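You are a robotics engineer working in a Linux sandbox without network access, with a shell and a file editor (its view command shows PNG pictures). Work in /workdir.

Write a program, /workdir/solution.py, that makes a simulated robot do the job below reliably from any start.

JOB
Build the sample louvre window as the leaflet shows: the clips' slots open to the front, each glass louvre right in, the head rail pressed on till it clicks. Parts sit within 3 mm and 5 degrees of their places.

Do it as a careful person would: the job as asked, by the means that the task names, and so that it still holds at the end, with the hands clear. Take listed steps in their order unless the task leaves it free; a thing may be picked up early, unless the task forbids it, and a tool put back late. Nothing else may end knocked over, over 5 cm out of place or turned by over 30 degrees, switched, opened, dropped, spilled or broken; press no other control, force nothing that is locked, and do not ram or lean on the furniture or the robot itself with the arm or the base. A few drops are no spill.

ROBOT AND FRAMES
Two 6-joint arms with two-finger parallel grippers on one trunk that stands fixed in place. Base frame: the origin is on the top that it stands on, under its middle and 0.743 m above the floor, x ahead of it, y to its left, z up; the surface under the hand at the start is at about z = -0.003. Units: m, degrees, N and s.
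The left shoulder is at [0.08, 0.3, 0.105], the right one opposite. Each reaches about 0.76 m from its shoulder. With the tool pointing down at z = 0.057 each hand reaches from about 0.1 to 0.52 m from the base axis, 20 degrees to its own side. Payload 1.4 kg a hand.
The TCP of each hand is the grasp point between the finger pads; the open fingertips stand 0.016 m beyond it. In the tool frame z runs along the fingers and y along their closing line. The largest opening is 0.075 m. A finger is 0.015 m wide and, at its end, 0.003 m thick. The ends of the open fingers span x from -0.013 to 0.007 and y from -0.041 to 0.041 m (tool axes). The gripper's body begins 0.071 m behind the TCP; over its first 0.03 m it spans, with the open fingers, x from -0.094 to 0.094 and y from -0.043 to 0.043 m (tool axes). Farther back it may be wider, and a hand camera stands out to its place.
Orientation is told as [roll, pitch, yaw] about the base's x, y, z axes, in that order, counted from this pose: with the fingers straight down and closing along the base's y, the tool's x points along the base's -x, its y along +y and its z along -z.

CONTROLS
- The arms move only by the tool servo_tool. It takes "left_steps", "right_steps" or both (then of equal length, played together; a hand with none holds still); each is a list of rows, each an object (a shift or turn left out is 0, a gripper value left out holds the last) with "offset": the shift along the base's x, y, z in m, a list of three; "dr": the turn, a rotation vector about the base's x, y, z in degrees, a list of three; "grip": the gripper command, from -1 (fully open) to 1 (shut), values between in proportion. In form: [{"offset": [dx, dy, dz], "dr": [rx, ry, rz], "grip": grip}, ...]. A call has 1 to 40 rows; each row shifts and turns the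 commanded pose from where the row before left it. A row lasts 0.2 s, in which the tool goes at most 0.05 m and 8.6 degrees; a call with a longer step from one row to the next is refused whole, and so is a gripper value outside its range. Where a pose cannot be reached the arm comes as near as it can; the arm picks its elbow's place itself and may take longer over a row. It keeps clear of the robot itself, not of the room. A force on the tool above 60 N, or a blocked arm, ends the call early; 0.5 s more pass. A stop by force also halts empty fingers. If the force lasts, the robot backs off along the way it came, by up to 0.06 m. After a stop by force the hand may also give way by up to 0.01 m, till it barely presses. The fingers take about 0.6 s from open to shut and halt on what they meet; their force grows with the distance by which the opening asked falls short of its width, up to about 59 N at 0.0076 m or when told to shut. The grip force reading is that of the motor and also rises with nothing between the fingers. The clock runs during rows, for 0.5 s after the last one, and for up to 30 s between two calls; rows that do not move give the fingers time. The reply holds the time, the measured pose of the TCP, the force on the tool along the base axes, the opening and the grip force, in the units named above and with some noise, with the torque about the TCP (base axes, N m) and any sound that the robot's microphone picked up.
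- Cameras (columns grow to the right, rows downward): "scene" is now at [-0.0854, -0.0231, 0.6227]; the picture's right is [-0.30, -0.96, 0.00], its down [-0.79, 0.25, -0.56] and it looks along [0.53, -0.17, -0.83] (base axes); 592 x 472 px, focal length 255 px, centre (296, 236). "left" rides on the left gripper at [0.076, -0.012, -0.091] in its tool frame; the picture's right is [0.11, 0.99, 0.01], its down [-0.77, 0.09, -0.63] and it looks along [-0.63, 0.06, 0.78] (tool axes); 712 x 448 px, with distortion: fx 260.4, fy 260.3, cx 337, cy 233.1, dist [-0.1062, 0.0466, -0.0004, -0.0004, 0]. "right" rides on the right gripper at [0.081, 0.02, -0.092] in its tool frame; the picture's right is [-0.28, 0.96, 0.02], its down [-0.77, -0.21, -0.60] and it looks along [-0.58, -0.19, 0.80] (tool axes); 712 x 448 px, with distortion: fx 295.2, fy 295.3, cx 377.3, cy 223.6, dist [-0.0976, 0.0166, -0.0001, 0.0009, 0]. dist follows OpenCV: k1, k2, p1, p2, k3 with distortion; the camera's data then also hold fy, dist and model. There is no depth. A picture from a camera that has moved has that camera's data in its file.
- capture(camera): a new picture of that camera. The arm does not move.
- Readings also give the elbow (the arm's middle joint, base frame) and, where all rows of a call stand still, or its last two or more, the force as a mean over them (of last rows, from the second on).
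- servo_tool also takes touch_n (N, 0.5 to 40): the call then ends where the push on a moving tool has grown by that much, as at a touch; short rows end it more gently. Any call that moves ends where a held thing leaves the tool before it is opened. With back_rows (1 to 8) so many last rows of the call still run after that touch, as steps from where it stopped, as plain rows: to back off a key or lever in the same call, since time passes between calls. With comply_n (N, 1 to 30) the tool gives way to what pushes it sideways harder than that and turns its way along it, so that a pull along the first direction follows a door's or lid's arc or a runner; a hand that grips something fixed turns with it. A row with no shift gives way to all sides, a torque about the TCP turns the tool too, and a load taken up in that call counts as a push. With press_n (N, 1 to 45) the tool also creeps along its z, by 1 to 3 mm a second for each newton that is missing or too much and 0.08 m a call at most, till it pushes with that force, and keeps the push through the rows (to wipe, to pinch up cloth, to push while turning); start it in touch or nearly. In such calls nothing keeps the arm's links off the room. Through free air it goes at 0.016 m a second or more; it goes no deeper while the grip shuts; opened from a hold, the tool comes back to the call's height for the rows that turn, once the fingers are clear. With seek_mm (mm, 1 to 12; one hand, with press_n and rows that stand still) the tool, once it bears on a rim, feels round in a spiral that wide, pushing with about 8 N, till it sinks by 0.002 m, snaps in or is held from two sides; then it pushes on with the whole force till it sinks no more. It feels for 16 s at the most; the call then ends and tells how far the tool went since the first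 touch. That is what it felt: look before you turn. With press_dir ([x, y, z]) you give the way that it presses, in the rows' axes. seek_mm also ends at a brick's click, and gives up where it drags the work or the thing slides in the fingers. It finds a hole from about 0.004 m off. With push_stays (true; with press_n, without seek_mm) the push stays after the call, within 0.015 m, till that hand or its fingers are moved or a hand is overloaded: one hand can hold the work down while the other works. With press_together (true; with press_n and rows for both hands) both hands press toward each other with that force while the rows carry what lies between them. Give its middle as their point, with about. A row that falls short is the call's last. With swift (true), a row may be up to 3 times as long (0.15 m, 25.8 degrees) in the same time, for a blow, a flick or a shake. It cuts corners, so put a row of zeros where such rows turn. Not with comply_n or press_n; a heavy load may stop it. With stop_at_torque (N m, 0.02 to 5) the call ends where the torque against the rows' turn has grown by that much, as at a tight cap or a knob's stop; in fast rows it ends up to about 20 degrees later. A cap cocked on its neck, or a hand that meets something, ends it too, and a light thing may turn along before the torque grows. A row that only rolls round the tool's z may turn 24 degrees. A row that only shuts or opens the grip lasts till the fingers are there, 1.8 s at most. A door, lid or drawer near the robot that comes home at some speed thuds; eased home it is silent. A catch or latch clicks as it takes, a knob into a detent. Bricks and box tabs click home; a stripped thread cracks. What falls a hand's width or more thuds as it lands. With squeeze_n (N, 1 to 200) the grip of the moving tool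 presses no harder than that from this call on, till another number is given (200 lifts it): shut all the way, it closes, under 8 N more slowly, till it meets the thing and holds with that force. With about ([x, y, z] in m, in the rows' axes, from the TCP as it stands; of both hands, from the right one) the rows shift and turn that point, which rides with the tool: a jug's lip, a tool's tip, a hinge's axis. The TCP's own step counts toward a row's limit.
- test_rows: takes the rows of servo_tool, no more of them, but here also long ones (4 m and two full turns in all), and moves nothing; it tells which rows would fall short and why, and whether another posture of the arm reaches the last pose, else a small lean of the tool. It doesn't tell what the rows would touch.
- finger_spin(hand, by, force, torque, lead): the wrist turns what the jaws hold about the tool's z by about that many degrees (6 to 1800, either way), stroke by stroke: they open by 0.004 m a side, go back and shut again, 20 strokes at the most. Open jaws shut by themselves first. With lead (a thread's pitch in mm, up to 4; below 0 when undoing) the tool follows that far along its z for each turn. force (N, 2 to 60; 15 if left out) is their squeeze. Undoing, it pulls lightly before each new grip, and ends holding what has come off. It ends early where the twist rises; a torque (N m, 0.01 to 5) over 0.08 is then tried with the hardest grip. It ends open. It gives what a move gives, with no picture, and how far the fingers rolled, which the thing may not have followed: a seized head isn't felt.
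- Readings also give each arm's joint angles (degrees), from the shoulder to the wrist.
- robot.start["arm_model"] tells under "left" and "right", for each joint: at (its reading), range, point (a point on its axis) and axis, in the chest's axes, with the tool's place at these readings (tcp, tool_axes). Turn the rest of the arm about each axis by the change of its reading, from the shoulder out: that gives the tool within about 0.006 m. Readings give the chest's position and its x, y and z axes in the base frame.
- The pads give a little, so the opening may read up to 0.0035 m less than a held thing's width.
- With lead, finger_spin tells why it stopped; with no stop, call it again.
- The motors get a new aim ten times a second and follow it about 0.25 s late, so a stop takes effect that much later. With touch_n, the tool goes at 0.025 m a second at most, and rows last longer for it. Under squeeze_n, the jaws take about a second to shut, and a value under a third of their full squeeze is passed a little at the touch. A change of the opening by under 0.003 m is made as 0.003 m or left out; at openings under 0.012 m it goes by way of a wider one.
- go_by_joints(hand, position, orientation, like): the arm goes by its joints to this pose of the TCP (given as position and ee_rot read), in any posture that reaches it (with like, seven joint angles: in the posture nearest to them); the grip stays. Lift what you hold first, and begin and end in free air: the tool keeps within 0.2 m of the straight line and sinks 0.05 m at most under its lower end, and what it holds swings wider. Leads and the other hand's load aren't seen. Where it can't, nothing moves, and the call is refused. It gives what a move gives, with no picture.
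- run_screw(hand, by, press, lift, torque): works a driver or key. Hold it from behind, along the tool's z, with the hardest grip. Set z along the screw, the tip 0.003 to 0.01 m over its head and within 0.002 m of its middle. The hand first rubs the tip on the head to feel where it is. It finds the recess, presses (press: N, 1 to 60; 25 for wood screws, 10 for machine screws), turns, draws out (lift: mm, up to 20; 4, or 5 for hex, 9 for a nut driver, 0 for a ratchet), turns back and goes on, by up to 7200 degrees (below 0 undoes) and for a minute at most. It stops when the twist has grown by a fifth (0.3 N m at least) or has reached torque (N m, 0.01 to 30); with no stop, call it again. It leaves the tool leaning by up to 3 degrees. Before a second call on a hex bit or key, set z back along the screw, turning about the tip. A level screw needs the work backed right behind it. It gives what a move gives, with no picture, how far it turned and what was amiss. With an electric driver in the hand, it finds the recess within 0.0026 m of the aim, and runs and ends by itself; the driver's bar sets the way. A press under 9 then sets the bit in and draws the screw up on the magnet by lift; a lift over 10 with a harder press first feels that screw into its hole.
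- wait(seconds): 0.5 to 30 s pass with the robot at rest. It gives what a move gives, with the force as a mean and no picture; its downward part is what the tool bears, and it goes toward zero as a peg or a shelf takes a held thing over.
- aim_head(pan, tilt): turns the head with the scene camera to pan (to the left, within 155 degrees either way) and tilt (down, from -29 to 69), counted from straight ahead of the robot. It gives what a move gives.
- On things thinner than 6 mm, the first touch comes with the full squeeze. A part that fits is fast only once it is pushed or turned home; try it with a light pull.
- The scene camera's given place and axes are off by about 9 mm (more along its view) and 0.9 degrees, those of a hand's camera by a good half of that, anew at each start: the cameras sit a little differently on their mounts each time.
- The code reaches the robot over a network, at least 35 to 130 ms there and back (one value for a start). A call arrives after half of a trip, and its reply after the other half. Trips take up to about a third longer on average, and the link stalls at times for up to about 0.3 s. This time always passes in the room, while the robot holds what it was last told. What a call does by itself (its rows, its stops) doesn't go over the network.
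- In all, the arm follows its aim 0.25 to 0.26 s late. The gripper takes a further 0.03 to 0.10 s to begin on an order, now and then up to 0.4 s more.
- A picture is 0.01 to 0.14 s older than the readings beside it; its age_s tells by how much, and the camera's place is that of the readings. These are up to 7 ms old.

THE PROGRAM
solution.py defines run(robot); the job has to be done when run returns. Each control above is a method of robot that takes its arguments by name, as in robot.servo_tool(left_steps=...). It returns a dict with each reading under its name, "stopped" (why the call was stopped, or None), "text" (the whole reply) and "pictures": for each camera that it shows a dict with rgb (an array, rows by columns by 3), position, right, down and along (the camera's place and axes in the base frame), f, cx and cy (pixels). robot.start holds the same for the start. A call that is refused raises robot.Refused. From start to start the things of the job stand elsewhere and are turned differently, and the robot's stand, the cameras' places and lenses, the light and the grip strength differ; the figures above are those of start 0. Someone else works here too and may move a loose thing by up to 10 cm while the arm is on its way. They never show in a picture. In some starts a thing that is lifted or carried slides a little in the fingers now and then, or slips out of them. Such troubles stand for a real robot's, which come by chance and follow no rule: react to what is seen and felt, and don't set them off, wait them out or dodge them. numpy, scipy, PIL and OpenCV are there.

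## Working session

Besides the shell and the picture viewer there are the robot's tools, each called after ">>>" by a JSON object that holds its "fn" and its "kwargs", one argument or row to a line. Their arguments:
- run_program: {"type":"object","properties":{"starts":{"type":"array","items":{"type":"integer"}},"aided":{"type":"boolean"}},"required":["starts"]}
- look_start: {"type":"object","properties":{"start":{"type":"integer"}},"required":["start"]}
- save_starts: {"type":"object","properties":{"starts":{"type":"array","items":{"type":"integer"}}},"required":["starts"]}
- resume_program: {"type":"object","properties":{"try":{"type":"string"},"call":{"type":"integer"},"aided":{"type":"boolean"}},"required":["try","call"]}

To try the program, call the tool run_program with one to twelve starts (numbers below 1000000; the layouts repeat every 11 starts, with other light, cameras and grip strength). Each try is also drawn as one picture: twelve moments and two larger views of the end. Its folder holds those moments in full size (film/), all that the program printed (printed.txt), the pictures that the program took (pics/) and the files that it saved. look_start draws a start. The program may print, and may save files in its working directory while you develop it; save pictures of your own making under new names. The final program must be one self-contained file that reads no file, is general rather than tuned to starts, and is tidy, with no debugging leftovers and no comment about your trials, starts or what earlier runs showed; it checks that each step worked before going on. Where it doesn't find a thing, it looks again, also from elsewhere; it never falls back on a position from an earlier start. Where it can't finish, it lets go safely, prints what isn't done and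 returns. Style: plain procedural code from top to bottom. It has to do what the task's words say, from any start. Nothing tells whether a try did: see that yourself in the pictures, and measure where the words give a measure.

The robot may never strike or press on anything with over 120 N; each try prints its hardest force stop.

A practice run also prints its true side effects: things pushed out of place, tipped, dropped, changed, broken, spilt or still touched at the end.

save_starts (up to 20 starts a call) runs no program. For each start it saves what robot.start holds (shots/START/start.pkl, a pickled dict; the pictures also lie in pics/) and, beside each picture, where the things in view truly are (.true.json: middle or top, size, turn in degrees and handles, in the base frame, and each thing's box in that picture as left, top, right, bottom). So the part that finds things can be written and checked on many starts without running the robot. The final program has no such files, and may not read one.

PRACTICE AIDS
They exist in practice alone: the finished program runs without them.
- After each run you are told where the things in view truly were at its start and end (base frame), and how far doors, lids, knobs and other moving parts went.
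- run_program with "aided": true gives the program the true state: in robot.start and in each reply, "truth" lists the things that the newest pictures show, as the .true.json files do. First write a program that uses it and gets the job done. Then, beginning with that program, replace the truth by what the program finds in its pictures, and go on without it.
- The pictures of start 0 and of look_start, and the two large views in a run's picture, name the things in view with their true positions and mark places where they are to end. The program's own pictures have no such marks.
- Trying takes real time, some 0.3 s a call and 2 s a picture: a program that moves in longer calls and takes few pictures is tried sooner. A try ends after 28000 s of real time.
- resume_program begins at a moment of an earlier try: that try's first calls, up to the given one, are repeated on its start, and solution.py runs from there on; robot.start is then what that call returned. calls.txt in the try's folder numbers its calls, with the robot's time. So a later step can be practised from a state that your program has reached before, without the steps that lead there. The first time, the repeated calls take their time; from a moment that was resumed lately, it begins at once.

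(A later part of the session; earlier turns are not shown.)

```bash
cd /workdir && wc -l src/*.py && cat src/a.py src/b.py
```

```text
  177 src/a.py
  194 src/b.py
  266 src/c.py
  157 src/d.py
  158 src/e.py
  238 src/f.py
 1190 total
"""Builds the sample louvre window: four times two clips and a louvre, then the head rail.

Lengths are in mm, angles in degrees and poses are 4 x 4 matrices. One Kalman filter holds
the errors of the arms and cameras and the poses of all things. It is fed by fitting the
edges of box models to the pictures.
"""
import itertools
from types import SimpleNamespace

import cv2
import numpy as np
from scipy.linalg import block_diag
from scipy.sparse.csgraph import dijkstra
from scipy.spatial.distance import cdist
from scipy.spatial.transform import Rotation

# ------------------------------------------------------------------ geometry

X, Y, Z = np.eye(3)
inv, norm = np.linalg.inv, np.linalg.norm
W = SimpleNamespace()  # what is known about the robot and the room


def pose(shift=(0, 0, 0), turn=(0, 0, 0)):
    shift, turn = np.broadcast_arrays(shift, turn)
    m = np.zeros(shift.shape[:-1] + (4, 4))
    m[..., :3, :3] = Rotation.from_rotvec(np.radians(turn)).as_matrix()
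    m[..., :3, 3] = shift
    m[..., 3, 3] = 1
    return m


def spin(axis, angle, shift=(0, 0, 0)):
    return pose(shift, np.multiply.outer(angle, axis))


def turn_of(m):
    return Rotation.from_matrix(m[..., :3, :3].copy()).as_rotvec(degrees=True)


def apply(m, points):
    points = np.asarray(points, float)
    shift = m[..., :3, 3] if points.ndim == 1 else m[..., None, :3, 3]
    return points @ np.swapaxes(m[..., :3, :3], -1, -2) + shift


def plus(m, step):
    """Shifts a pose and turns it about its own origin."""
    out = pose(turn=step[..., 3:]) @ m
    out[..., :3, 3] = m[..., :3, 3] + step[..., :3]
    return out


def minus(a, b):
    return np.concatenate([(a - b)[..., :3, 3], turn_of(a @ inv(b))], -1)


def yaw_of(m):
    return np.degrees(np.arctan2(m[..., 1, 0], m[..., 0, 0]))


def wrap(angle):
    return (angle + 180) % 360 - 180


def grid(*axes):
    return np.stack(np.meshgrid(*axes, indexing="ij"), -1).reshape(-1, len(axes)).astype(float)


def box_distance(boxes, points):
    """Signed distance to the nearest of the boxes (x0, x1, y0, y1, z0, z1)."""
    d = np.maximum(boxes[:, ::2] - points[:, None], points[:, None] - boxes[:, 1::2])
    return (norm(np.maximum(d, 0), axis=2) + np.minimum(d.max(2), 0)).min(1)


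def behind_boxes(boxes, points, eye):
    ray = (eye - points + 1e-7)[:, None]
    a = (boxes[:, ::2] + 0.15 - points[:, None]) / ray
    b = (boxes[:, 1::2] - 0.15 - points[:, None]) / ray
    enter, leave = np.minimum(a, b).max(2), np.maximum(a, b).min(2)
    return (np.maximum(enter, 0) < np.minimum(leave, 1)).any(1)


def behind_balls(centres, radii, points, eye):
    outside = norm(centres - eye, axis=1) > radii + 15
    centres, radii, ray = centres[outside] - eye, radii[outside], points - eye
    dots, lengths = ray @ centres.T, (ray * ray).sum(1)[:, None]
    along = np.clip(dots / lengths, 0, 1)
    return (along * (along * lengths - 2 * dots) + (centres ** 2).sum(1) < radii ** 2).any(1)


# ------------------------------------------------------------------ the parts at nominal size


def mirrored(*boxes):
    return list(boxes) + [(-b[1], -b[0]) + b[2:] for b in boxes]


def model(name, boxes, step, lines=(), **more):
    """A union of boxes, with points and directions along its edges and further lines."""
    boxes, points, directions = np.array(boxes, float), [], []
    edges = [(np.array(a, float), np.array(b, float), False)
             for line in lines for a, b in zip(line, line[1:])]
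    for box in boxes:
        corners = itertools.combinations(grid(*box.reshape(3, 2)), 2)
        edges += [(a, b, True) for a, b in corners if (a != b).sum() == 1]
    for a, b, of_box in edges:
        count, direction = max(1, int(norm(b - a) / step)), (b - a) / norm(b - a)
        p = a + np.outer((np.arange(count) + 0.5) / count, b - a)
        if of_box:
            around = grid((-0.2, 0.2), (-0.2, 0.2)) @ [np.roll(direction, 1), np.roll(direction, 2)]
            p = p[sum(box_distance(boxes, p + d) < 0 for d in around) % 2 == 1]
        points += list(p)
        directions += [direction] * len(p)
    low, high = boxes[:, ::2].min(0), boxes[:, 1::2].max(0)
    hull = np.array(more.pop("hull", [np.c_[low, high].ravel()]), float)
    return SimpleNamespace(name=name, boxes=boxes, hull=hull, points=np.array(points),
                           directions=np.array(directions), corners=grid(*np.c_[low, high]),
                           middle=(low + high) / 2, radius=norm(high - low) / 2, **more)


def grips_round(point, turn, backs):
    """Tool poses that close along the turned y axis through a point, from all sides."""
    return np.array([pose(point, turn) @ spin(Y, angle) @ spin(Z, flip, (0, 0, -back))
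                     for back in backs for flip in (0, 180) for angle in range(0, 360, 10)])


def clip_model(name, side, letter):
    """x runs from the foot to the slotted face; the slot opens toward side * y."""
    boxes = [(-17, -3, -12, 12, -20, 20), (-3, 0.4, -4.5, 4.5, -20, 20), (0.4, 17, -22, 22, -20, 20)]
    slot = [[(17, side * y, z) for y, z in
             ((22, 17), (14, 9.5), (-15.5, -11.2), (-11.7, -16.6), (14, 1.4), (22, 4.8))]]
    grips = [grips_round(point, turn, [back]) for back in (8, 17, 24)
             for point, turn in (((8, 0, 0), 0 * Z), ((0, 0, 0), 90 * Z), ((5, 0, 0), 90 * X))]
    return model(name, boxes, 1.5, slot if side else (), side=side, letter=letter, colour="grey",
                 core=grid((-10, 8), (-8, 8), (-10, 15)), spacing=(3, 10, 360),
                 halo=apply(spin(Z, np.arange(0, 360, 30)), (50, 0, 10)), grips=np.concatenate(grips),
                 faces=pose(turn=[0 * X, 90 * X, -90 * X, 90 * Y, -90 * Y, 180 * X]))


JAMB_X, JAMB_TOP, SILL_TOP, CLIP_X, CLIP_HEIGHT, SLOT_SLOPE = 113, 202, 32, 103, 40, 35

# The frame's front, marked by the nose of the sill, is its -y.
FRAME = model(
    "frame",
    [(-145, 145, -55, 55, 0, 16), (-125, 125, -22, 22, 16, 32), (-100, 100, -30, -22, 17, 24)]
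    + mirrored((120.5, 122.9, -12.5, 12.5, 32, 202), (103.1, 122.9, -14.9, -12.5, 32, 202),
               (103.1, 122.9, 12.5, 14.9, 32, 202), (103.1, 105.5, 5, 12.5, 32, 202),
               (103.1, 105.5, -12.5, -5, 32, 202)),
    3, hull=[(-145, 145, -55, 55, 0, 16), (-125, 125, -30, 22, 16, 32)]
    + mirrored((103, 123, -15, 15, 32, 202)), colour="red", spacing=(6, 4, 180),
    halo=grid((-150, 150), (-45, 45), (50, 120, 190)),
    core=np.r_[grid((0, -35, 35, -70, 70), (-12, 12), 30), grid((-113, 113), 0, (70, 110, 150, 190))])
CLIP = clip_model("clip", 0, None)
LEFT_CLIP = clip_model("left clip", -1, [(6.3, 4), (6.3, -2.9), (11.2, -2.9)])
RIGHT_CLIP = clip_model("right clip", 1, [(11, 3.3), (11, -3.3), (7, -3.3), (6, -1.8), (7, 0.2), (11, 0.2),
                                          (7.8, 0.2), (5.9, 3.2)])
LOUVRE = model("louvre", [(-97.6, 97.6, -3, 3, -35, 35)], 2)
RAIL = model("head rail", [(-125, 125, -18, 18, 0, 15.5)] + mirrored((107, 119, -11.5, 11.5, -10, 0)),
             2, colour="red", spacing=(5, 4, 180), halo=np.r_[grid((-90, 0, 90), (-40, 40), 20), grid((-145, 145), (-9, 0, 9), 20)],
             core=grid((0, -60, 60, -115, 115), (-9, 9), 12), faces=spin(X, [0, 90, -90, 180]),
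             grips=np.concatenate([grips_round((x, 0, 8), 0 * Z, (6, 14)) for x in (0, -45, 45, -90, 90)]))
STAND_SLOTS = (-57, -19, 19, 57)
STAND = model("stand", [(-65, 65, -74, 74, 0, 26)], 3)
FULL_STAND = model("stand with louvres",
                   [(-65, 65, -74, 74, 0, 26)] + [(-97.6, 97.6, y - 3, y + 3, 8, 78) for y in STAND_SLOTS],
                   3, colour="cyan", spacing=(5, 4, 180), core=grid((0, -88, 88), (-19, 19, -57, 57), (68, 35)),
                   halo=np.r_[grid((-120, 120), STAND_SLOTS, 50), grid((-60, 0, 60), (-95, 95), 50)])
# The leaflet is a board that leans back, with four by three panels; the last two are dark.
LEAFLET = model(
    "leaflet", [(-210, 210, 0, 2, 0, 305)], 6,
    [[(x, 0, 8), (x, 0, 277)] for x in (-103, 0, 103)] + [[(-205, 0, z), (205, 0, z)] for z in (96, 187)],
    hull=[(-210, 210, 0, 100, 0, 305)], colour="ink", spacing=(8, 4, 360),
    core=np.r_[grid((50, 35, 65, 135, 155, 175), 0, (50, 40)), grid((-152, -50), 0, 40),
               grid((-152, -50, 52, 155), 0, 125), grid((-150, -75, 0, 75), 0, 290)],
    halo=np.r_[grid((-195, -103, 0, 103, 195), 0, (125, 150, 215, 245)), grid((-195, -103, -5), 0, (30, 60))])
LEAN = spin(X, -30)


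# ------------------------------------------------------------------ arms

LOWEST = np.array([-148, -88, 2, -88, 2, -118.0])
HIGHEST = np.array([148, 118, 175, 88, 178, 118.0])
WANDER = np.array([0.1, 0.1, 0.1, 0.15, 0.18, 0.22])
DOWN = spin(Y, 180)

# Balls (x, y, z, radius) that cover each link; a finger's are (x, z, radius).
LINK_BALLS = [np.array(balls, float) for balls in (
    [(0, 0, -60, 45), (20, 0, 0, 48)],
    [(0, 0, z, 38) for z in (45, 90, 135, 180, 220)] + [(0, 0, 264, 48)],
    [(10, 0, 55, 45), (55, 0, 60, 42), (245, 0, 60, 42)] + [(x, 0, 60, 32) for x in (100, 135, 170, 205)],
    [(35, 0, -5, 32), (70, 0, -30, 32), (72, 0, -74, 38)],
    [(-44, 0, z, 30) for z in (-95, -125, -155, -180)] + [(x, 0, -120, 9) for x in (0, 20, 40, 60)]
    + [(x, y, -73, 14) for x in (-85, -58, -30, -2) for y in (-38, -13, 13, 38)])]
FINGER_BALLS = np.array([
    (5, 14, 2), (-4, 14, 2), (4, 7, 3.5), (-6, 7, 3.5), (4, 0, 5), (-8, 0, 5), (4, -8, 7), (-17, -8, 7),
    (3, -18, 9), (-14, -18, 9), (-31, -18, 9), (2, -31, 12), (-22, -31, 12), (-47, -31, 12),
    (1, -50, 16), (-24, -50, 16), (-48, -50, 16), (-72, -52, 16)], float)


def chain(arm, q):
    """Poses of the links at joint angles q; the last one is the tool."""
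    q = np.asarray(q, float).T
    turret = spin(Z, q[0], arm.shoulder)
    upper = turret @ spin(Y, q[1], (20, 0, 0))
    fore = upper @ spin(Y, q[2] - 90, (0, 0, 264))
    wrist = fore @ spin(Y, q[3] - 90, (245, 0, 60))
    hand = wrist @ spin(X, 90 - q[4], (0, 0, -74)) @ spin(Z, -q[5]) @ spin(Y, 180, (-44, 0, -166.3))
    return turret, upper, fore, wrist, hand


def angles(arm, m):
    """Joint angles for tool poses; out of reach, they come out beyond their limits."""
    wx, wy, wz = (apply(m, (-44, 0, -166.3)) - arm.shoulder).T
    swing = np.degrees(np.arctan2(wy, wx))
    r = spin(Z, -swing) @ m @ DOWN
    pitch = np.arctan2(r[..., 0, 2], r[..., 2, 2])
    out, up = np.hypot(wx, wy) - 20 + 74 * np.sin(pitch), wz + 74 * np.cos(pitch)
    a, b, d = 264, np.hypot(245, 60), np.hypot(out, up)
    lean = np.arctan2(out, up) - np.arccos(np.clip((a * a + d * d - b * b) / (2 * a * d), -1, 1))
    elbow = np.pi + np.arctan2(60, 245) - np.arccos(np.clip((a * a + b * b - d * d) / (2 * a * b), -1, 1))
    rest = np.degrees([lean, elbow * (d < a + b - 4), pitch + np.pi - lean - elbow,
                       np.arccos(np.clip(-r[..., 1, 2], -1, 1)), -np.arctan2(r[..., 1, 0], r[..., 1, 1])])
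    return np.array([swing, *rest]).T


def leeway(q):
    return np.minimum(q - LOWEST, HIGHEST - q).min(-1)


def joint_error(arm, q, x):
    """True less read joint angles: offsets, sag under weight, play and a wandering rest."""
    upper, fore, hand = np.radians(np.cumsum(q[..., 1:4], -1) - (0, 90, 180)).T
    wrist = 0.2 * np.cos(hand) - 1.3 * np.sin(hand)
    elbow = wrist + 4.8 * np.cos(fore) + 1.2 * np.sin(fore)
    load = np.array([0 * hand, elbow + 8.3 * np.sin(upper), elbow, wrist, 0 * hand, 0 * hand]).T
    return (x[..., arm.offset] + (0.07 + x[..., arm.sag]) * load
            - (0.07 + x[..., arm.play]) * arm.flank + x[..., arm.wander])


def footing(arm, x):
    return plus(pose(arm.shoulder), x[..., arm.base]) @ pose(-arm.shoulder)


def links(arm, q, x):
    """True poses of the links at joint readings q."""
    base = footing(arm, x)
    return [base @ m for m in chain(arm, q + joint_error(arm, q, x))]


def tool(arm, x=None):
    return links(arm, arm.q, W.x if x is None else x)[-1]


def solve(arm, m):
    """Joint readings at which the tool truly has these poses."""
    q = angles(arm, inv(footing(arm, W.x)) @ m)
    return q - joint_error(arm, q, W.x)


def balls(arm, q, width=None):
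    """Centres and radii of the balls that cover an arm at joint readings q."""
    x, z, r = FINGER_BALLS.T
    y = (arm.width if width is None else width) / 2 + r
    hand = np.vstack([LINK_BALLS[-1], np.r_[apply(arm.mount, (0, 0, -14)), 19],
                      np.c_[x, y, z, r], np.c_[x, -y, z, r]])
    local = LINK_BALLS[:-1] + [hand]
    return (np.concatenate([apply(m, b[:, :3]) for m, b in zip(links(arm, q, W.x), local)], -2),
            np.concatenate([b[:, 3] for b in local]))


# ------------------------------------------------------------------ the estimate


def unknowns(sigmas):
    index = len(W.x) + np.arange(len(sigmas))
    W.x = np.r_[W.x, np.zeros(len(sigmas))]
    W.cov = block_diag(W.cov, np.diag(np.square(sigmas)))
    return index


def read_tool(reply, name):
    turn = Rotation.from_euler("xyz", reply[name + "_ee_rot"], degrees=True).as_rotvec(degrees=True)
    return pose(np.multiply(reply[name + "_position"], 1000), turn) @ DOWN


def read_camera(picture):
    axes = np.array([picture["right"], picture["down"], picture["along"]]).T
    return pose(np.multiply(picture["position"], 1000), turn_of(axes))


def new_arm(name, side):
    start = W.robot.start
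    at = read_tool(start, name)
    arm = SimpleNamespace(
        name=name, shoulder=np.array([60, 300 * side, 105.0]), command=at, flank=np.zeros(6),
        width=start[name + "_width"] * 1000, mount=inv(at) @ read_camera(start["pictures"][name]),
        offset=unknowns([0.8, 0.8, 1, 1.5, 2, 3]), sag=unknowns([0.05] * 6),
        play=unknowns([0.07] * 6), wander=unknowns(WANDER), bracket=unknowns([4] * 3 + [0.4] * 3),
        base=unknowns([4, 4, 2, 0.6, 0.6, 0.1]))
    arm.q = angles(arm, at)
    return arm


def begin(robot):
    W.robot, W.random, W.unseen = robot, np.random.default_rng(0), 290
    W.x, W.cov, W.things, W.heard = np.zeros(0), np.zeros((0, 0)), [], ""
    W.table, W.size = unknowns([6, 0.06])
    W.head = unknowns([7, 7, 12, 0.7, 0.7, 0.7])
    W.left, W.right = W.arms = new_arm("left", 1), new_arm("right", -1)


def moved(arm, at):
    """Takes in a new reading of the tool; the farther it went, the less the old error holds."""
    q = angles(arm, at)
    keep = np.exp(-abs(q - arm.q).sum() / 25 - abs(q - arm.q) / 5)
    arm.flank = np.clip(arm.flank + (q - arm.q) / 0.17, -1, 1)
    arm.q, i = q, arm.wander
    W.x[i] *= keep
    W.cov[i] *= keep[:, None]
    W.cov[:, i] *= keep
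    W.cov[i, i] += WANDER ** 2 * (1 - keep ** 2)


def other_arm(arm):
    return W.left if arm is W.right else W.right


def is_arm(holder):
    return holder is W.left or holder is W.right


def place(thing, x=None):
    """Pose of a thing, of a tool or (for None) of the table top."""
    x = W.x if x is None else x
    if thing is None:
        return pose(np.multiply.outer(x[..., W.table] - 4, Z))
    if is_arm(thing):
        return tool(thing, x)
    return place(thing.on, x) @ plus(thing.pose, x[..., thing.index])


def size(thing=None):
    return np.exp(W.x[W.size if thing is None else thing.size])


def loose(shift, turn):
    """Uncertainty of a thing that rests on something level."""
    return np.array([shift, shift, 0.1, 0.05, 0.05, turn])


def doubt(thing, sigmas):
    W.cov[thing.index, thing.index] += np.square(sigmas)


def put(thing, on, at, sigmas):
    """Notes that a thing now has this pose and rides on a tool, a thing or the table."""
    thing.on, thing.pose = on, inv(place(on)) @ at
    W.x[thing.index] = W.cov[thing.index] = W.cov[:, thing.index] = 0
    doubt(thing, sigmas)


def new_thing(kind, on, at, sigmas):
    thing = SimpleNamespace(number=len(W.x), kind=kind, index=unknowns(np.zeros(6)), size=W.size)
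    put(thing, on, at, sigmas)
    W.things.append(thing)
    return thing


def held(arm):
    return next((t for t in W.things if t.on is arm), None)
```

```bash
cd /workdir && cat src/c.py src/d.py
```

```text
# ------------------------------------------------------------------ seeing


def take(arm):
    """A picture from that hand (or, for None, the head), with its edges and colours."""
    name = arm.name if arm else "scene"
    picture = W.robot.capture(camera=name)["pictures"][name]
    lens = np.array([[picture["f"], 0, picture["cx"]],
                     [0, picture.get("fy", picture["f"]), picture["cy"]], [0, 0, 1]])
    rgb = np.ascontiguousarray(picture["rgb"], np.uint8)
    maps = cv2.initUndistortRectifyMap(lens, np.array(picture.get("dist", np.zeros(5))), None, lens,
                                       rgb.shape[1::-1], cv2.CV_32FC1)
    rgb = cv2.remap(rgb, *maps, cv2.INTER_CUBIC, borderMode=cv2.BORDER_REPLICATE)
    shot = SimpleNamespace(arm=arm, at=read_camera(picture), lens=lens, last=np.array(rgb.shape[1::-1]) - 1,
                           tone=cv2.GaussianBlur(np.sqrt(rgb + np.float32(8)), (0, 0), 0.6))
    if arm:
        moved(arm, shot.at @ inv(arm.mount))

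    soft = cv2.GaussianBlur(shot.tone, (0, 0), 0.6)
    gx, gy = cv2.Sobel(soft, -1, 1, 0), cv2.Sobel(soft, -1, 0, 1)
    angle = np.arctan2(2 * (gx * gy).sum(2), (gx * gx - gy * gy).sum(2)) / 2
    strength = np.sqrt((gx * gx + gy * gy).sum(2)) * 125
    faint = float(np.clip(1.6 * np.median(strength), 130, 260))
    edges = cv2.Canny(np.int16(strength * np.cos(angle)), np.int16(strength * np.sin(angle)),
                      faint, 1.7 * faint, L2gradient=True) > 0
    shot.faint = faint / 1000
    shot.to_edge = np.array([
        cv2.distanceTransform(np.uint8(~edges | (abs(np.sin(angle - a)) > 0.28)), cv2.DIST_L2, 3)
        for a in np.arange(12) * np.pi / 12])

    r, g, b = 2 * np.log(soft).transpose(2, 0, 1)
    hue = np.dstack([r - g, g - b])
    ahead = pixels(shot, apply(inv(camera(shot)), grid(range(100, 600, 15), range(-400, 50, 15), 0)))
    ahead = np.r_[ahead[in_picture(shot, ahead)], [shot.last / 2]]
    table = np.clip(2 - norm((hue - np.median(lookup(shot, hue, ahead), 0)) * (10, 6), axis=2), 0, 1)
    grey = np.clip(np.minimum(0.45 - abs(r - b), 0.3 - abs(r - g + 0.03)) / 0.15, 0, 1)
    shot.colours = {"grey": (grey * (1 - table / 2), table)}
    for colour, level in (("red", (r - g - 0.55) / 0.3), ("cyan", ((g + b) / 2 - r + 0.02) / 0.1),
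                          ("ink", (cv2.blur(g, (31, 31)) - cv2.blur(g, (3, 3))) / 0.4)):
        shot.colours[colour] = np.clip(level, 0, 1), 1 - np.clip(level, 0, 1)
    return shot


def camera(shot, x=None):
    x = W.x if x is None else x
    at, i = (tool(shot.arm, x) @ shot.arm.mount, shot.arm.bracket) if shot.arm else (shot.at, W.head)
    return at @ pose(x[..., i[:3]], x[..., i[3:]])


def relative(shot, thing, x):
    """Pose of a thing before the camera, as if it had its nominal size."""
    m = inv(camera(shot, x)) @ place(thing, x)
    m[..., :3, 3] /= np.exp(x[..., thing.size, None])
    return m


def pixels(shot, points):
    return points[..., :2] / np.maximum(points[..., 2:], 1) * np.diag(shot.lens)[:2] + shot.lens[:2, 2]


def outline(shot, m, kind, which):
    """Pixels of a model's edge points, and the edges' normals there."""
    at = pixels(shot, apply(m, kind.points[which]))
    along = pixels(shot, apply(m, kind.points[which] + 0.1 * kind.directions[which])) - at
    return at, along[..., ::-1] * (1, -1) / (norm(along, axis=-1, keepdims=True) + 1e-9)


def lookup(shot, image, at, *layer):
    u, v = np.moveaxis(np.clip(at + 0.5, 0, shot.last).astype(int), -1, 0)
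    return image[(*layer, v, u)]


def in_picture(shot, at):
    return ((at > 3) & (at < shot.last - 3)).all(-1)


def nearness(shot, at, normals, reach):
    """1 on an edge that runs the same way, falling to 0 at so many pixels from it."""
    layer = np.round(np.arctan2(normals[..., 1], normals[..., 0]) * 12 / np.pi).astype(int) % 12
    near = np.maximum(1 - lookup(shot, shot.to_edge, at, layer) / reach, 0)
    return np.where(in_picture(shot, at), near, 0.2)


def covered(points, eye, but=None, arms=None):
    """Which points lie behind the arms, the head's pole or things other than this one."""
    hidden = behind_balls(POLE[:-3, :3], POLE[:-3, 3] - 8, points, eye)
    for arm in W.arms if arms is None else arms:
        centres, radii = balls(arm, arm.q)
        hidden |= behind_balls(centres, radii + (0 if but and but.on is arm else 3), points, eye)
    for thing in W.things:
        if thing is not but:
            back, s = inv(place(thing)), size(thing)
            hidden |= behind_boxes(thing.kind.hull, apply(back, points) / s, apply(back, eye) / s)
    return hidden


def in_view(shot, thing, m):
    """Indices of the edge points that the picture should show, some 3 pixels apart."""
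    kind, lens = thing.kind, camera(shot)
    at = pixels(shot, apply(m, kind.points))
    i = np.flatnonzero(in_picture(shot, at) & (apply(m, kind.points)[:, 2] > 25))
    i = i[~behind_boxes(kind.boxes, kind.points[i], inv(m)[:3, 3])]
    i = i[np.unique(np.c_[at[i] // 3, kind.directions[i]], axis=0, return_index=True)[1]]
    return i[~covered(apply(lens, apply(m, kind.points[i]) * size(thing)), lens[:3, 3], thing)]


def edge_offsets(shot, at, normals, reach):
    """Offset and strength of the best edge along each normal, to a fraction of a pixel."""
    steps = np.arange(-reach - 1, reach + 1.1, 0.5)
    across = at[:, None] + steps[:, None] * normals[:, None]
    profile = sum(cv2.remap(shot.tone, np.float32(across + side * normals[:, None, ::-1] * (1, -1)), None,
                            cv2.INTER_CUBIC, borderMode=cv2.BORDER_REPLICATE) for side in (-1.3, 0, 1.3)) / 3
    slope = norm(profile[:, 2:] - profile[:, :-2], axis=2)
    steps, a, b, c = steps[2:-2], slope[:, :-2], slope[:, 1:-1], slope[:, 2:]
    merit = ((b >= a) & (b > c) & (b > shot.faint)) * np.minimum(b, 0.8) * np.exp(-0.85 * (steps / reach) ** 2)
    best = np.arange(len(at)), merit.argmax(1)
    a, b, c = a[best], b[best], c[best]
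    return steps[best[1]] + (a - c) / 4 / np.minimum(a - 2 * b + c, -1e-6), b * (merit[best] > 0)


def rough_fit(shot, kind, m, cov, which):
    """Searches the poses that the uncertainty allows for the one nearest to the edges."""
    which = W.random.permutation(which)[:200]
    at, normals = outline(shot, m, kind, which)
    root, tries = np.linalg.cholesky(cov), W.random.normal(size=(2000, 6))
    spread = np.median(norm(outline(shot, plus(m, tries[:30] @ root.T), kind, which)[0] - at, axis=2))
    if spread < 1.5:
        return m
    tries = tries[:int(200 * spread)]
    for reach in np.geomspace(np.clip(spread, 3, 12), 2, int(np.clip(spread, 5, 12))):
        at = pixels(shot, apply(plus(m, tries @ root.T), kind.points[which]))
        merit = nearness(shot, at, normals, reach).mean(1) - 0.002 * (tries ** 2).sum(1)
        best = tries[np.argsort(-merit)[:30]]
        scatter = W.random.normal(size=(390, 30)) @ (best - best.mean(0)) / 10
        tries = np.r_[best[:5], np.tile(best, (13, 1)) + scatter]
    return plus(m, root @ best[0])


def fit(shot, thing, expected, cov):
    """Lays a thing's edges on the picture. None if too little of it is in view."""
    kind, which = thing.kind, in_view(shot, thing, expected)
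    if len(which) < 25:
        return None
    m = rough_fit(shot, kind, expected, cov, which)
    which = in_view(shot, thing, m)
    if len(which) < 25:
        return None
    for reach in (3, 2, 2, 1.5):
        at, normals = outline(shot, m, kind, which)
        offsets, strength = edge_offsets(shot, at, normals, reach)
        nudged = pixels(shot, apply(plus(m, np.eye(6) / 100), kind.points[which]))
        slopes, step = ((nudged - at) * normals).sum(2) * 100, np.zeros(6)
        for _ in range(4):
            miss = offsets - step @ slopes
            weights = np.minimum(strength / 0.6, 1) ** 2 / (1 + (miss * 4 / reach) ** 2) * 6
            weights *= min(1, (60 / len(which)) ** 0.75)
            information = slopes * weights @ slopes.T
            step = np.linalg.solve(information + inv(cov),
                                   slopes @ (weights * offsets) - inv(cov) @ minus(m, expected))
        m = plus(m, step)
    miss = offsets - step @ slopes
    return SimpleNamespace(pose=m, information=information, pull=slopes @ (weights * miss), count=len(which),
                           match=np.mean((strength > 0) * np.exp(-(miss / 0.7) ** 2)))


def linearised(shot, thing, x):
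    m = relative(shot, thing, x)
    return m, minus(relative(shot, thing, x + np.eye(len(x)) / 1000), m).T * 1000


MODEL_ERROR = np.diag(np.square([0.15, 0.15, 0.3, 0.1, 0.1, 0.1]))
GOOD_MATCH = 0.45


def observe(shot, thing, sigmas=None):
    """Corrects the estimate by one thing in a picture, allowing for a move of that size.

    True if the thing is there, False if it isn't, None if its place is out of view.
    """
    expected, slopes = linearised(shot, thing, W.x)
    cov = slopes @ W.cov @ slopes.T + 4 * MODEL_ERROR
    found = fit(shot, thing, expected, cov)
    if found is None:
        return None
    if sigmas is not None:
        shifts = slopes[:, thing.index] * sigmas
        other = fit(shot, thing, expected, cov + shifts @ shifts.T)
        found = other if other and other.match > found.match + 0.03 else found
    surprise = minus(found.pose, expected)
    surprise = surprise @ inv(cov) @ surprise
    trace(shot, thing, found, surprise)  # dev
    if found.match < GOOD_MATCH or (surprise > 25 and sigmas is None):
        return False
    if surprise > 15 and sigmas is not None:
        doubt(thing, sigmas)

    soften = inv(np.eye(6) + found.information @ MODEL_ERROR)
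    information, x = soften @ found.information, W.x
    for _ in range(3):
        m, slopes = linearised(shot, thing, x)
        gain = W.cov @ slopes.T @ inv(np.eye(6) + information @ slopes @ W.cov @ slopes.T)
        x = W.x + gain @ (soften @ found.pull + information @ (minus(found.pose, m) + slopes @ (x - W.x)))
    cov = W.cov - gain @ information @ slopes @ W.cov
    W.x, W.cov = x, (cov + cov.T) / 2
    return True


def resting(kind, spots, yaws, face=np.eye(4), scale=None):
    """Poses of a thing that lies on the table, turned onto that face."""
    low = apply(face, kind.corners)[:, 2].min() * (scale or size())
    return place(None) @ spin(Z, yaws, np.insert(np.asarray(spots, float), 2, -low, -1)) @ face


def tint(shot, kind, face, scale, tries):
    """How well the colours on and round a thing fit, for each try (x, y, yaw)."""
    m = inv(camera(shot)) @ spin(Z, tries[:, 2], tries * (1, 1, 0))
    core = apply(resting(kind, (0, 0), 0, face, scale), kind.core * scale)
    on, beside = (lookup(shot, colour, pixels(shot, apply(m, points))).mean(1)
                  for colour, points in zip(shot.colours[kind.colour], (core, kind.halo * scale)))
    return on * (0.3 + 0.7 * beside)


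def likeness(shot, kind, face, scale, tries, reach):
    """How well edges and colours fit, for each try (x, y, yaw)."""
    m = inv(camera(shot)) @ resting(kind, tries[:, :2], tries[:, 2], face, scale)
    m[:, :3, 3] /= scale
    which = np.linspace(0, len(kind.points) - 1, 150).astype(int)
    eyes = inv(m)[:, :3, 3]
    _, first, group = np.unique(np.round(eyes / norm(eyes, axis=1)[:, None] * 5) @ (1, 11, 121),
                                return_index=True, return_inverse=True)
    shown = np.array([~behind_boxes(kind.boxes, kind.points[which], eye) for eye in eyes[first]])[group]
    edges = (nearness(shot, *outline(shot, m, kind, which), reach) * shown).sum(1) / (shown.sum(1) + 1)
    return edges * np.sqrt(tint(shot, kind, face, scale, tries))


def find(shot, kind, face=np.eye(4), scale=None, most=2):
    """The likeliest poses of things of this kind on the free table, with their likeness."""
    scale, lens = scale or size(), camera(shot)
    step, turn, period = kind.spacing
    height = apply(resting(kind, (0, 0), 0, face, scale), kind.core[0] * scale)[2]
    points = grid(range(0, 860, step), range(-800, 360, step), height)
    at = pixels(shot, apply(inv(lens), points))
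    points = points[in_picture(shot, at) & (lookup(shot, shot.colours[kind.colour][0], at) > 0.4)]
    points = points[room(points, np.zeros(len(points))) > 8]
    points = points[~covered(points, lens[:3, 3])]
    if not len(points):
        return []
    yaws = np.arange(0, period, turn)
    tries = points[:, None] - apply(spin(Z, yaws) @ face, kind.core[0] * scale)
    tries[..., 2] = yaws
    tries, results, what = tries.reshape(-1, 3), [], (shot, kind, face, scale)
    merit = np.concatenate([tint(*what, part) for part in np.array_split(tries, 10)])
    tries = tries[np.argsort(-merit)[:3000 * most]]
    merit = np.concatenate([likeness(*what, part, 4) for part in np.array_split(tries, most)])
    while len(tries) and len(results) < most:
        best = tries[merit.argmax()]
        far = norm(tries[:, :2] - best[:2], axis=1) > 34
        tries, merit = tries[far], merit[far]
        for width in (1, 0.5, 0.25):
            near = best + np.r_[[(0, 0, 0)], W.random.normal(size=(150, 3)) * (step, step, turn) * width]
            rates = likeness(*what, near, 2.5)
            best = near[rates.argmax()]
        results.append((rates.max(), resting(kind, best[:2], best[2], face, scale)))
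    return sorted(results, key=lambda result: -result[0])


# ------------------------------------------------------------------ moving

POLE = np.array([(0, 0, 20, 60), (0, 0, 55, 55)] + [(-z / 10, 0, z, 38) for z in range(100, 600, 35)], float)
PLATES = np.array([(-20, 70, -400, -200, -10, 22), (-20, 70, 200, 400, -10, 22)], float)
JOINT_COST = np.array([1, 1, 1, 0.6, 0.5, 0.25])


def room(centres, radii, skip=(), most=55):
    """Free space between each ball and the things on the table."""
    gap = np.full(len(centres), float(most))
    for thing in W.things:
        if not any(thing is t for t in skip):
            at, s = place(thing), size(thing)
            near = norm(centres - apply(at, thing.kind.middle * s), axis=1) < thing.kind.radius * s + most + radii
            if near.any():
                d = box_distance(thing.kind.hull * s, apply(inv(at), centres[near])) - radii[near]
                gap[near] = np.minimum(gap[near], d)
    return gap


def clearance(arm, q, width=None, skip=()):
    """Least free space round the arm and its load for each row of joint readings."""
    centres, radii = balls(arm, q, width)
    own = norm(centres[:, 18:, None] - centres[:, None, :7], axis=3) - radii[18:, None] - radii[:7]
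    centres, radii, load = centres[:, 4:], radii[4:], held(arm)
    if load and not any(load is t for t in skip):
        points = np.r_[load.kind.corners, load.kind.points[::8]] * size()
        carried = links(arm, q, W.x)[-1] @ inv(tool(arm)) @ place(load)
        centres = np.concatenate([centres, apply(carried, points)], 1)
        radii, skip = np.r_[radii, np.zeros(len(points))], (*skip, load)
    other = other_arm(arm)
    fixed = np.r_[np.column_stack(balls(other, other.q)), POLE]
    flat, flat_radii = centres.reshape(-1, 3), np.tile(radii, len(q))
    boxes = np.r_[PLATES, [(W.unseen / 1.6, 1000, -1000, 1000, -100, W.unseen)]]
    gap = np.minimum.reduce([(cdist(flat, fixed[:, :3]) - fixed[:, 3]).min(1), box_distance(boxes, flat),
                             flat[:, 2] - place(None)[2, 3]]) - flat_radii
    gap = np.minimum(gap, room(flat, flat_radii, skip))
    return np.minimum(gap.reshape(len(q), -1).min(1), own.min((1, 2)))


def send(arm, commands, width=None, still=1, **options):
    """Runs the tool through commanded poses, then sets the opening. False if it was stopped."""
    poses = np.array([arm.command, *commands])
    steps = minus(poses[1:], poses[:-1]) if len(commands) else []
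    rows = [{"offset": (s[:3] / 1000).tolist(), "dr": s[3:].tolist()} for s in steps]
    if width is not None:
        rows.append({"grip": float(np.clip(1 - width / 37.5, -1, 1))})
    rows += [{"offset": [0, 0, 0]}] * still
    arm.command = poses[-1]
    for i in range(0, len(rows), 40):
        reply = W.robot.servo_tool(**{arm.name + "_steps": rows[i:i + 40]}, **options)
        W.heard += str(reply.get("heard") or "")
        for each in W.arms:
            each.width = reply[each.name + "_width"] * 1000
            moved(each, read_tool(reply, each.name))
        if reply["stopped"] or any("out of reach" in key for key in reply):
            arm.command = read_tool(reply, arm.name)
            return False
    return True


def line(a, b, step=25.0, turn=6.0):
    d = minus(b, a)
    count = int(max(norm(d[:3]) / step, norm(d[3:]) / turn)) + 1
    return plus(a, np.outer(np.arange(1, count + 1) / count, d))


def glide(arm, *targets, step=25.0, **options):
    """Moves the tool along straight lines."""
    commands = [arm.command]
    for target in targets:
        commands += list(line(commands[-1], chain(arm, solve(arm, target))[-1], step, min(step, 6)))
    return send(arm, commands[1:], **options)


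def settle(arm, target, tolerance=1.5, rounds=3):
    """Adds to the command what the soft joints fall short by."""
    for _ in range(rounds):
        miss = minus(target, tool(arm))
        if max(norm(miss[:3]), norm(miss[3:])) > tolerance:
            send(arm, [plus(arm.command, np.clip(miss, -4.5, 4.5))])


def between(a, b, step):
    return np.linspace(a, b, int(norm((b - a) * JOINT_COST) / step) + 2)


def route(arm, goal):
    """Corners of a free way in joint space, or None."""
    start = angles(arm, arm.command)
    ends = np.array([start, goal])
    need = min(22, clearance(arm, ends).min() - 2)
    if clearance(arm, between(start, goal, 2)).min() > need:
        return ends
    share = np.clip(W.random.uniform(-0.3, 1.3, (500, 1)), 0, 1)
    nodes = start + share * (goal - start)
    nodes += W.random.normal((0, -0.6, -0.3, -0.5, 0, 0), 1, (500, 6)) * W.random.uniform(3, 30, (500, 1))
    nodes = nodes[leeway(nodes) > 4]
    nodes = nodes[abs(angles(arm, chain(arm, nodes)[-1]) - nodes).max(1) < 1]
    nodes = np.r_[ends, nodes[clearance(arm, nodes) > 25]]
    cost, free = cdist(nodes * JOINT_COST, nodes * JOINT_COST) + 5, set()
    for _ in range(400):
        before = dijkstra(cost, indices=1, return_predecessors=True)[1]
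        if before[0] < 0:
            break
        way = [0]
        while way[-1] != 1:
            way.append(before[way[-1]])
        for a, b in zip(way, way[1:]):
            if (a, b) not in free and clearance(arm, between(nodes[a], nodes[b], 2)).min() <= need:
                cost[a, b] = cost[b, a] = np.inf
                cost[max(a, b)] += 3
                break
            free.add((a, b))
        else:
            return nodes[way]
    return None


def travel(arm, goal):
    """Takes the arm to these joint readings, round whatever is in the way."""
    way = route(arm, goal)
    if way is None:
        return False
    commands = [arm.command]
    for a, b in zip(way, way[1:]):
        for m in chain(arm, between(a, b, 4)[1:])[-1]:
            commands += list(line(commands[-1], m, 45, 8.3))
    return send(arm, commands[1:], still=2)


def aloft(arm, bearing, reach, height, tilt):
    """A tool pose in the arm's own upright plane, with the fingers tilted outward."""
    return spin(Z, bearing, arm.shoulder * (1, 1, 0)) @ spin(Y, 180 - tilt, (reach, 0, height))


def rest(arm):
    return travel(arm, solve(arm, aloft(arm, 5 if arm is W.right else -15, 260, 360, 52)))


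def look(arm, target, distance, side=Z, cone=50, thing=None, whim=5):
    """A picture of a point, taken by that hand from about that distance and side, or None."""
    lenses = pose(turn=Rotation.random(6000, W.random).as_rotvec(degrees=True))
    back = apply(lenses, (0, 0.25, -0.97))
    off = np.degrees(np.arccos(np.clip(back @ side / norm(side), -1, 1)))
    lenses[:, :3, 3] = target + back * distance * W.random.uniform(0.9, 1.15, (len(back), 1))
    q = solve(arm, lenses @ inv(arm.mount))
    cost = norm((q - arm.q) * JOINT_COST, axis=1) / 2 + off + whim * W.random.random(len(q))
    order = np.argsort(cost)
    for i in order[((leeway(q) > 4) & (off < cone))[order]][:150]:
        if clearance(arm, q[[i]])[0] > 25 and not covered(
                target + grid((-10, 10), (-10, 10), 10), lenses[i, :3, 3], thing, [other_arm(arm)]).any():
            if travel(arm, q[i]):
                return take(arm)
    return None
```

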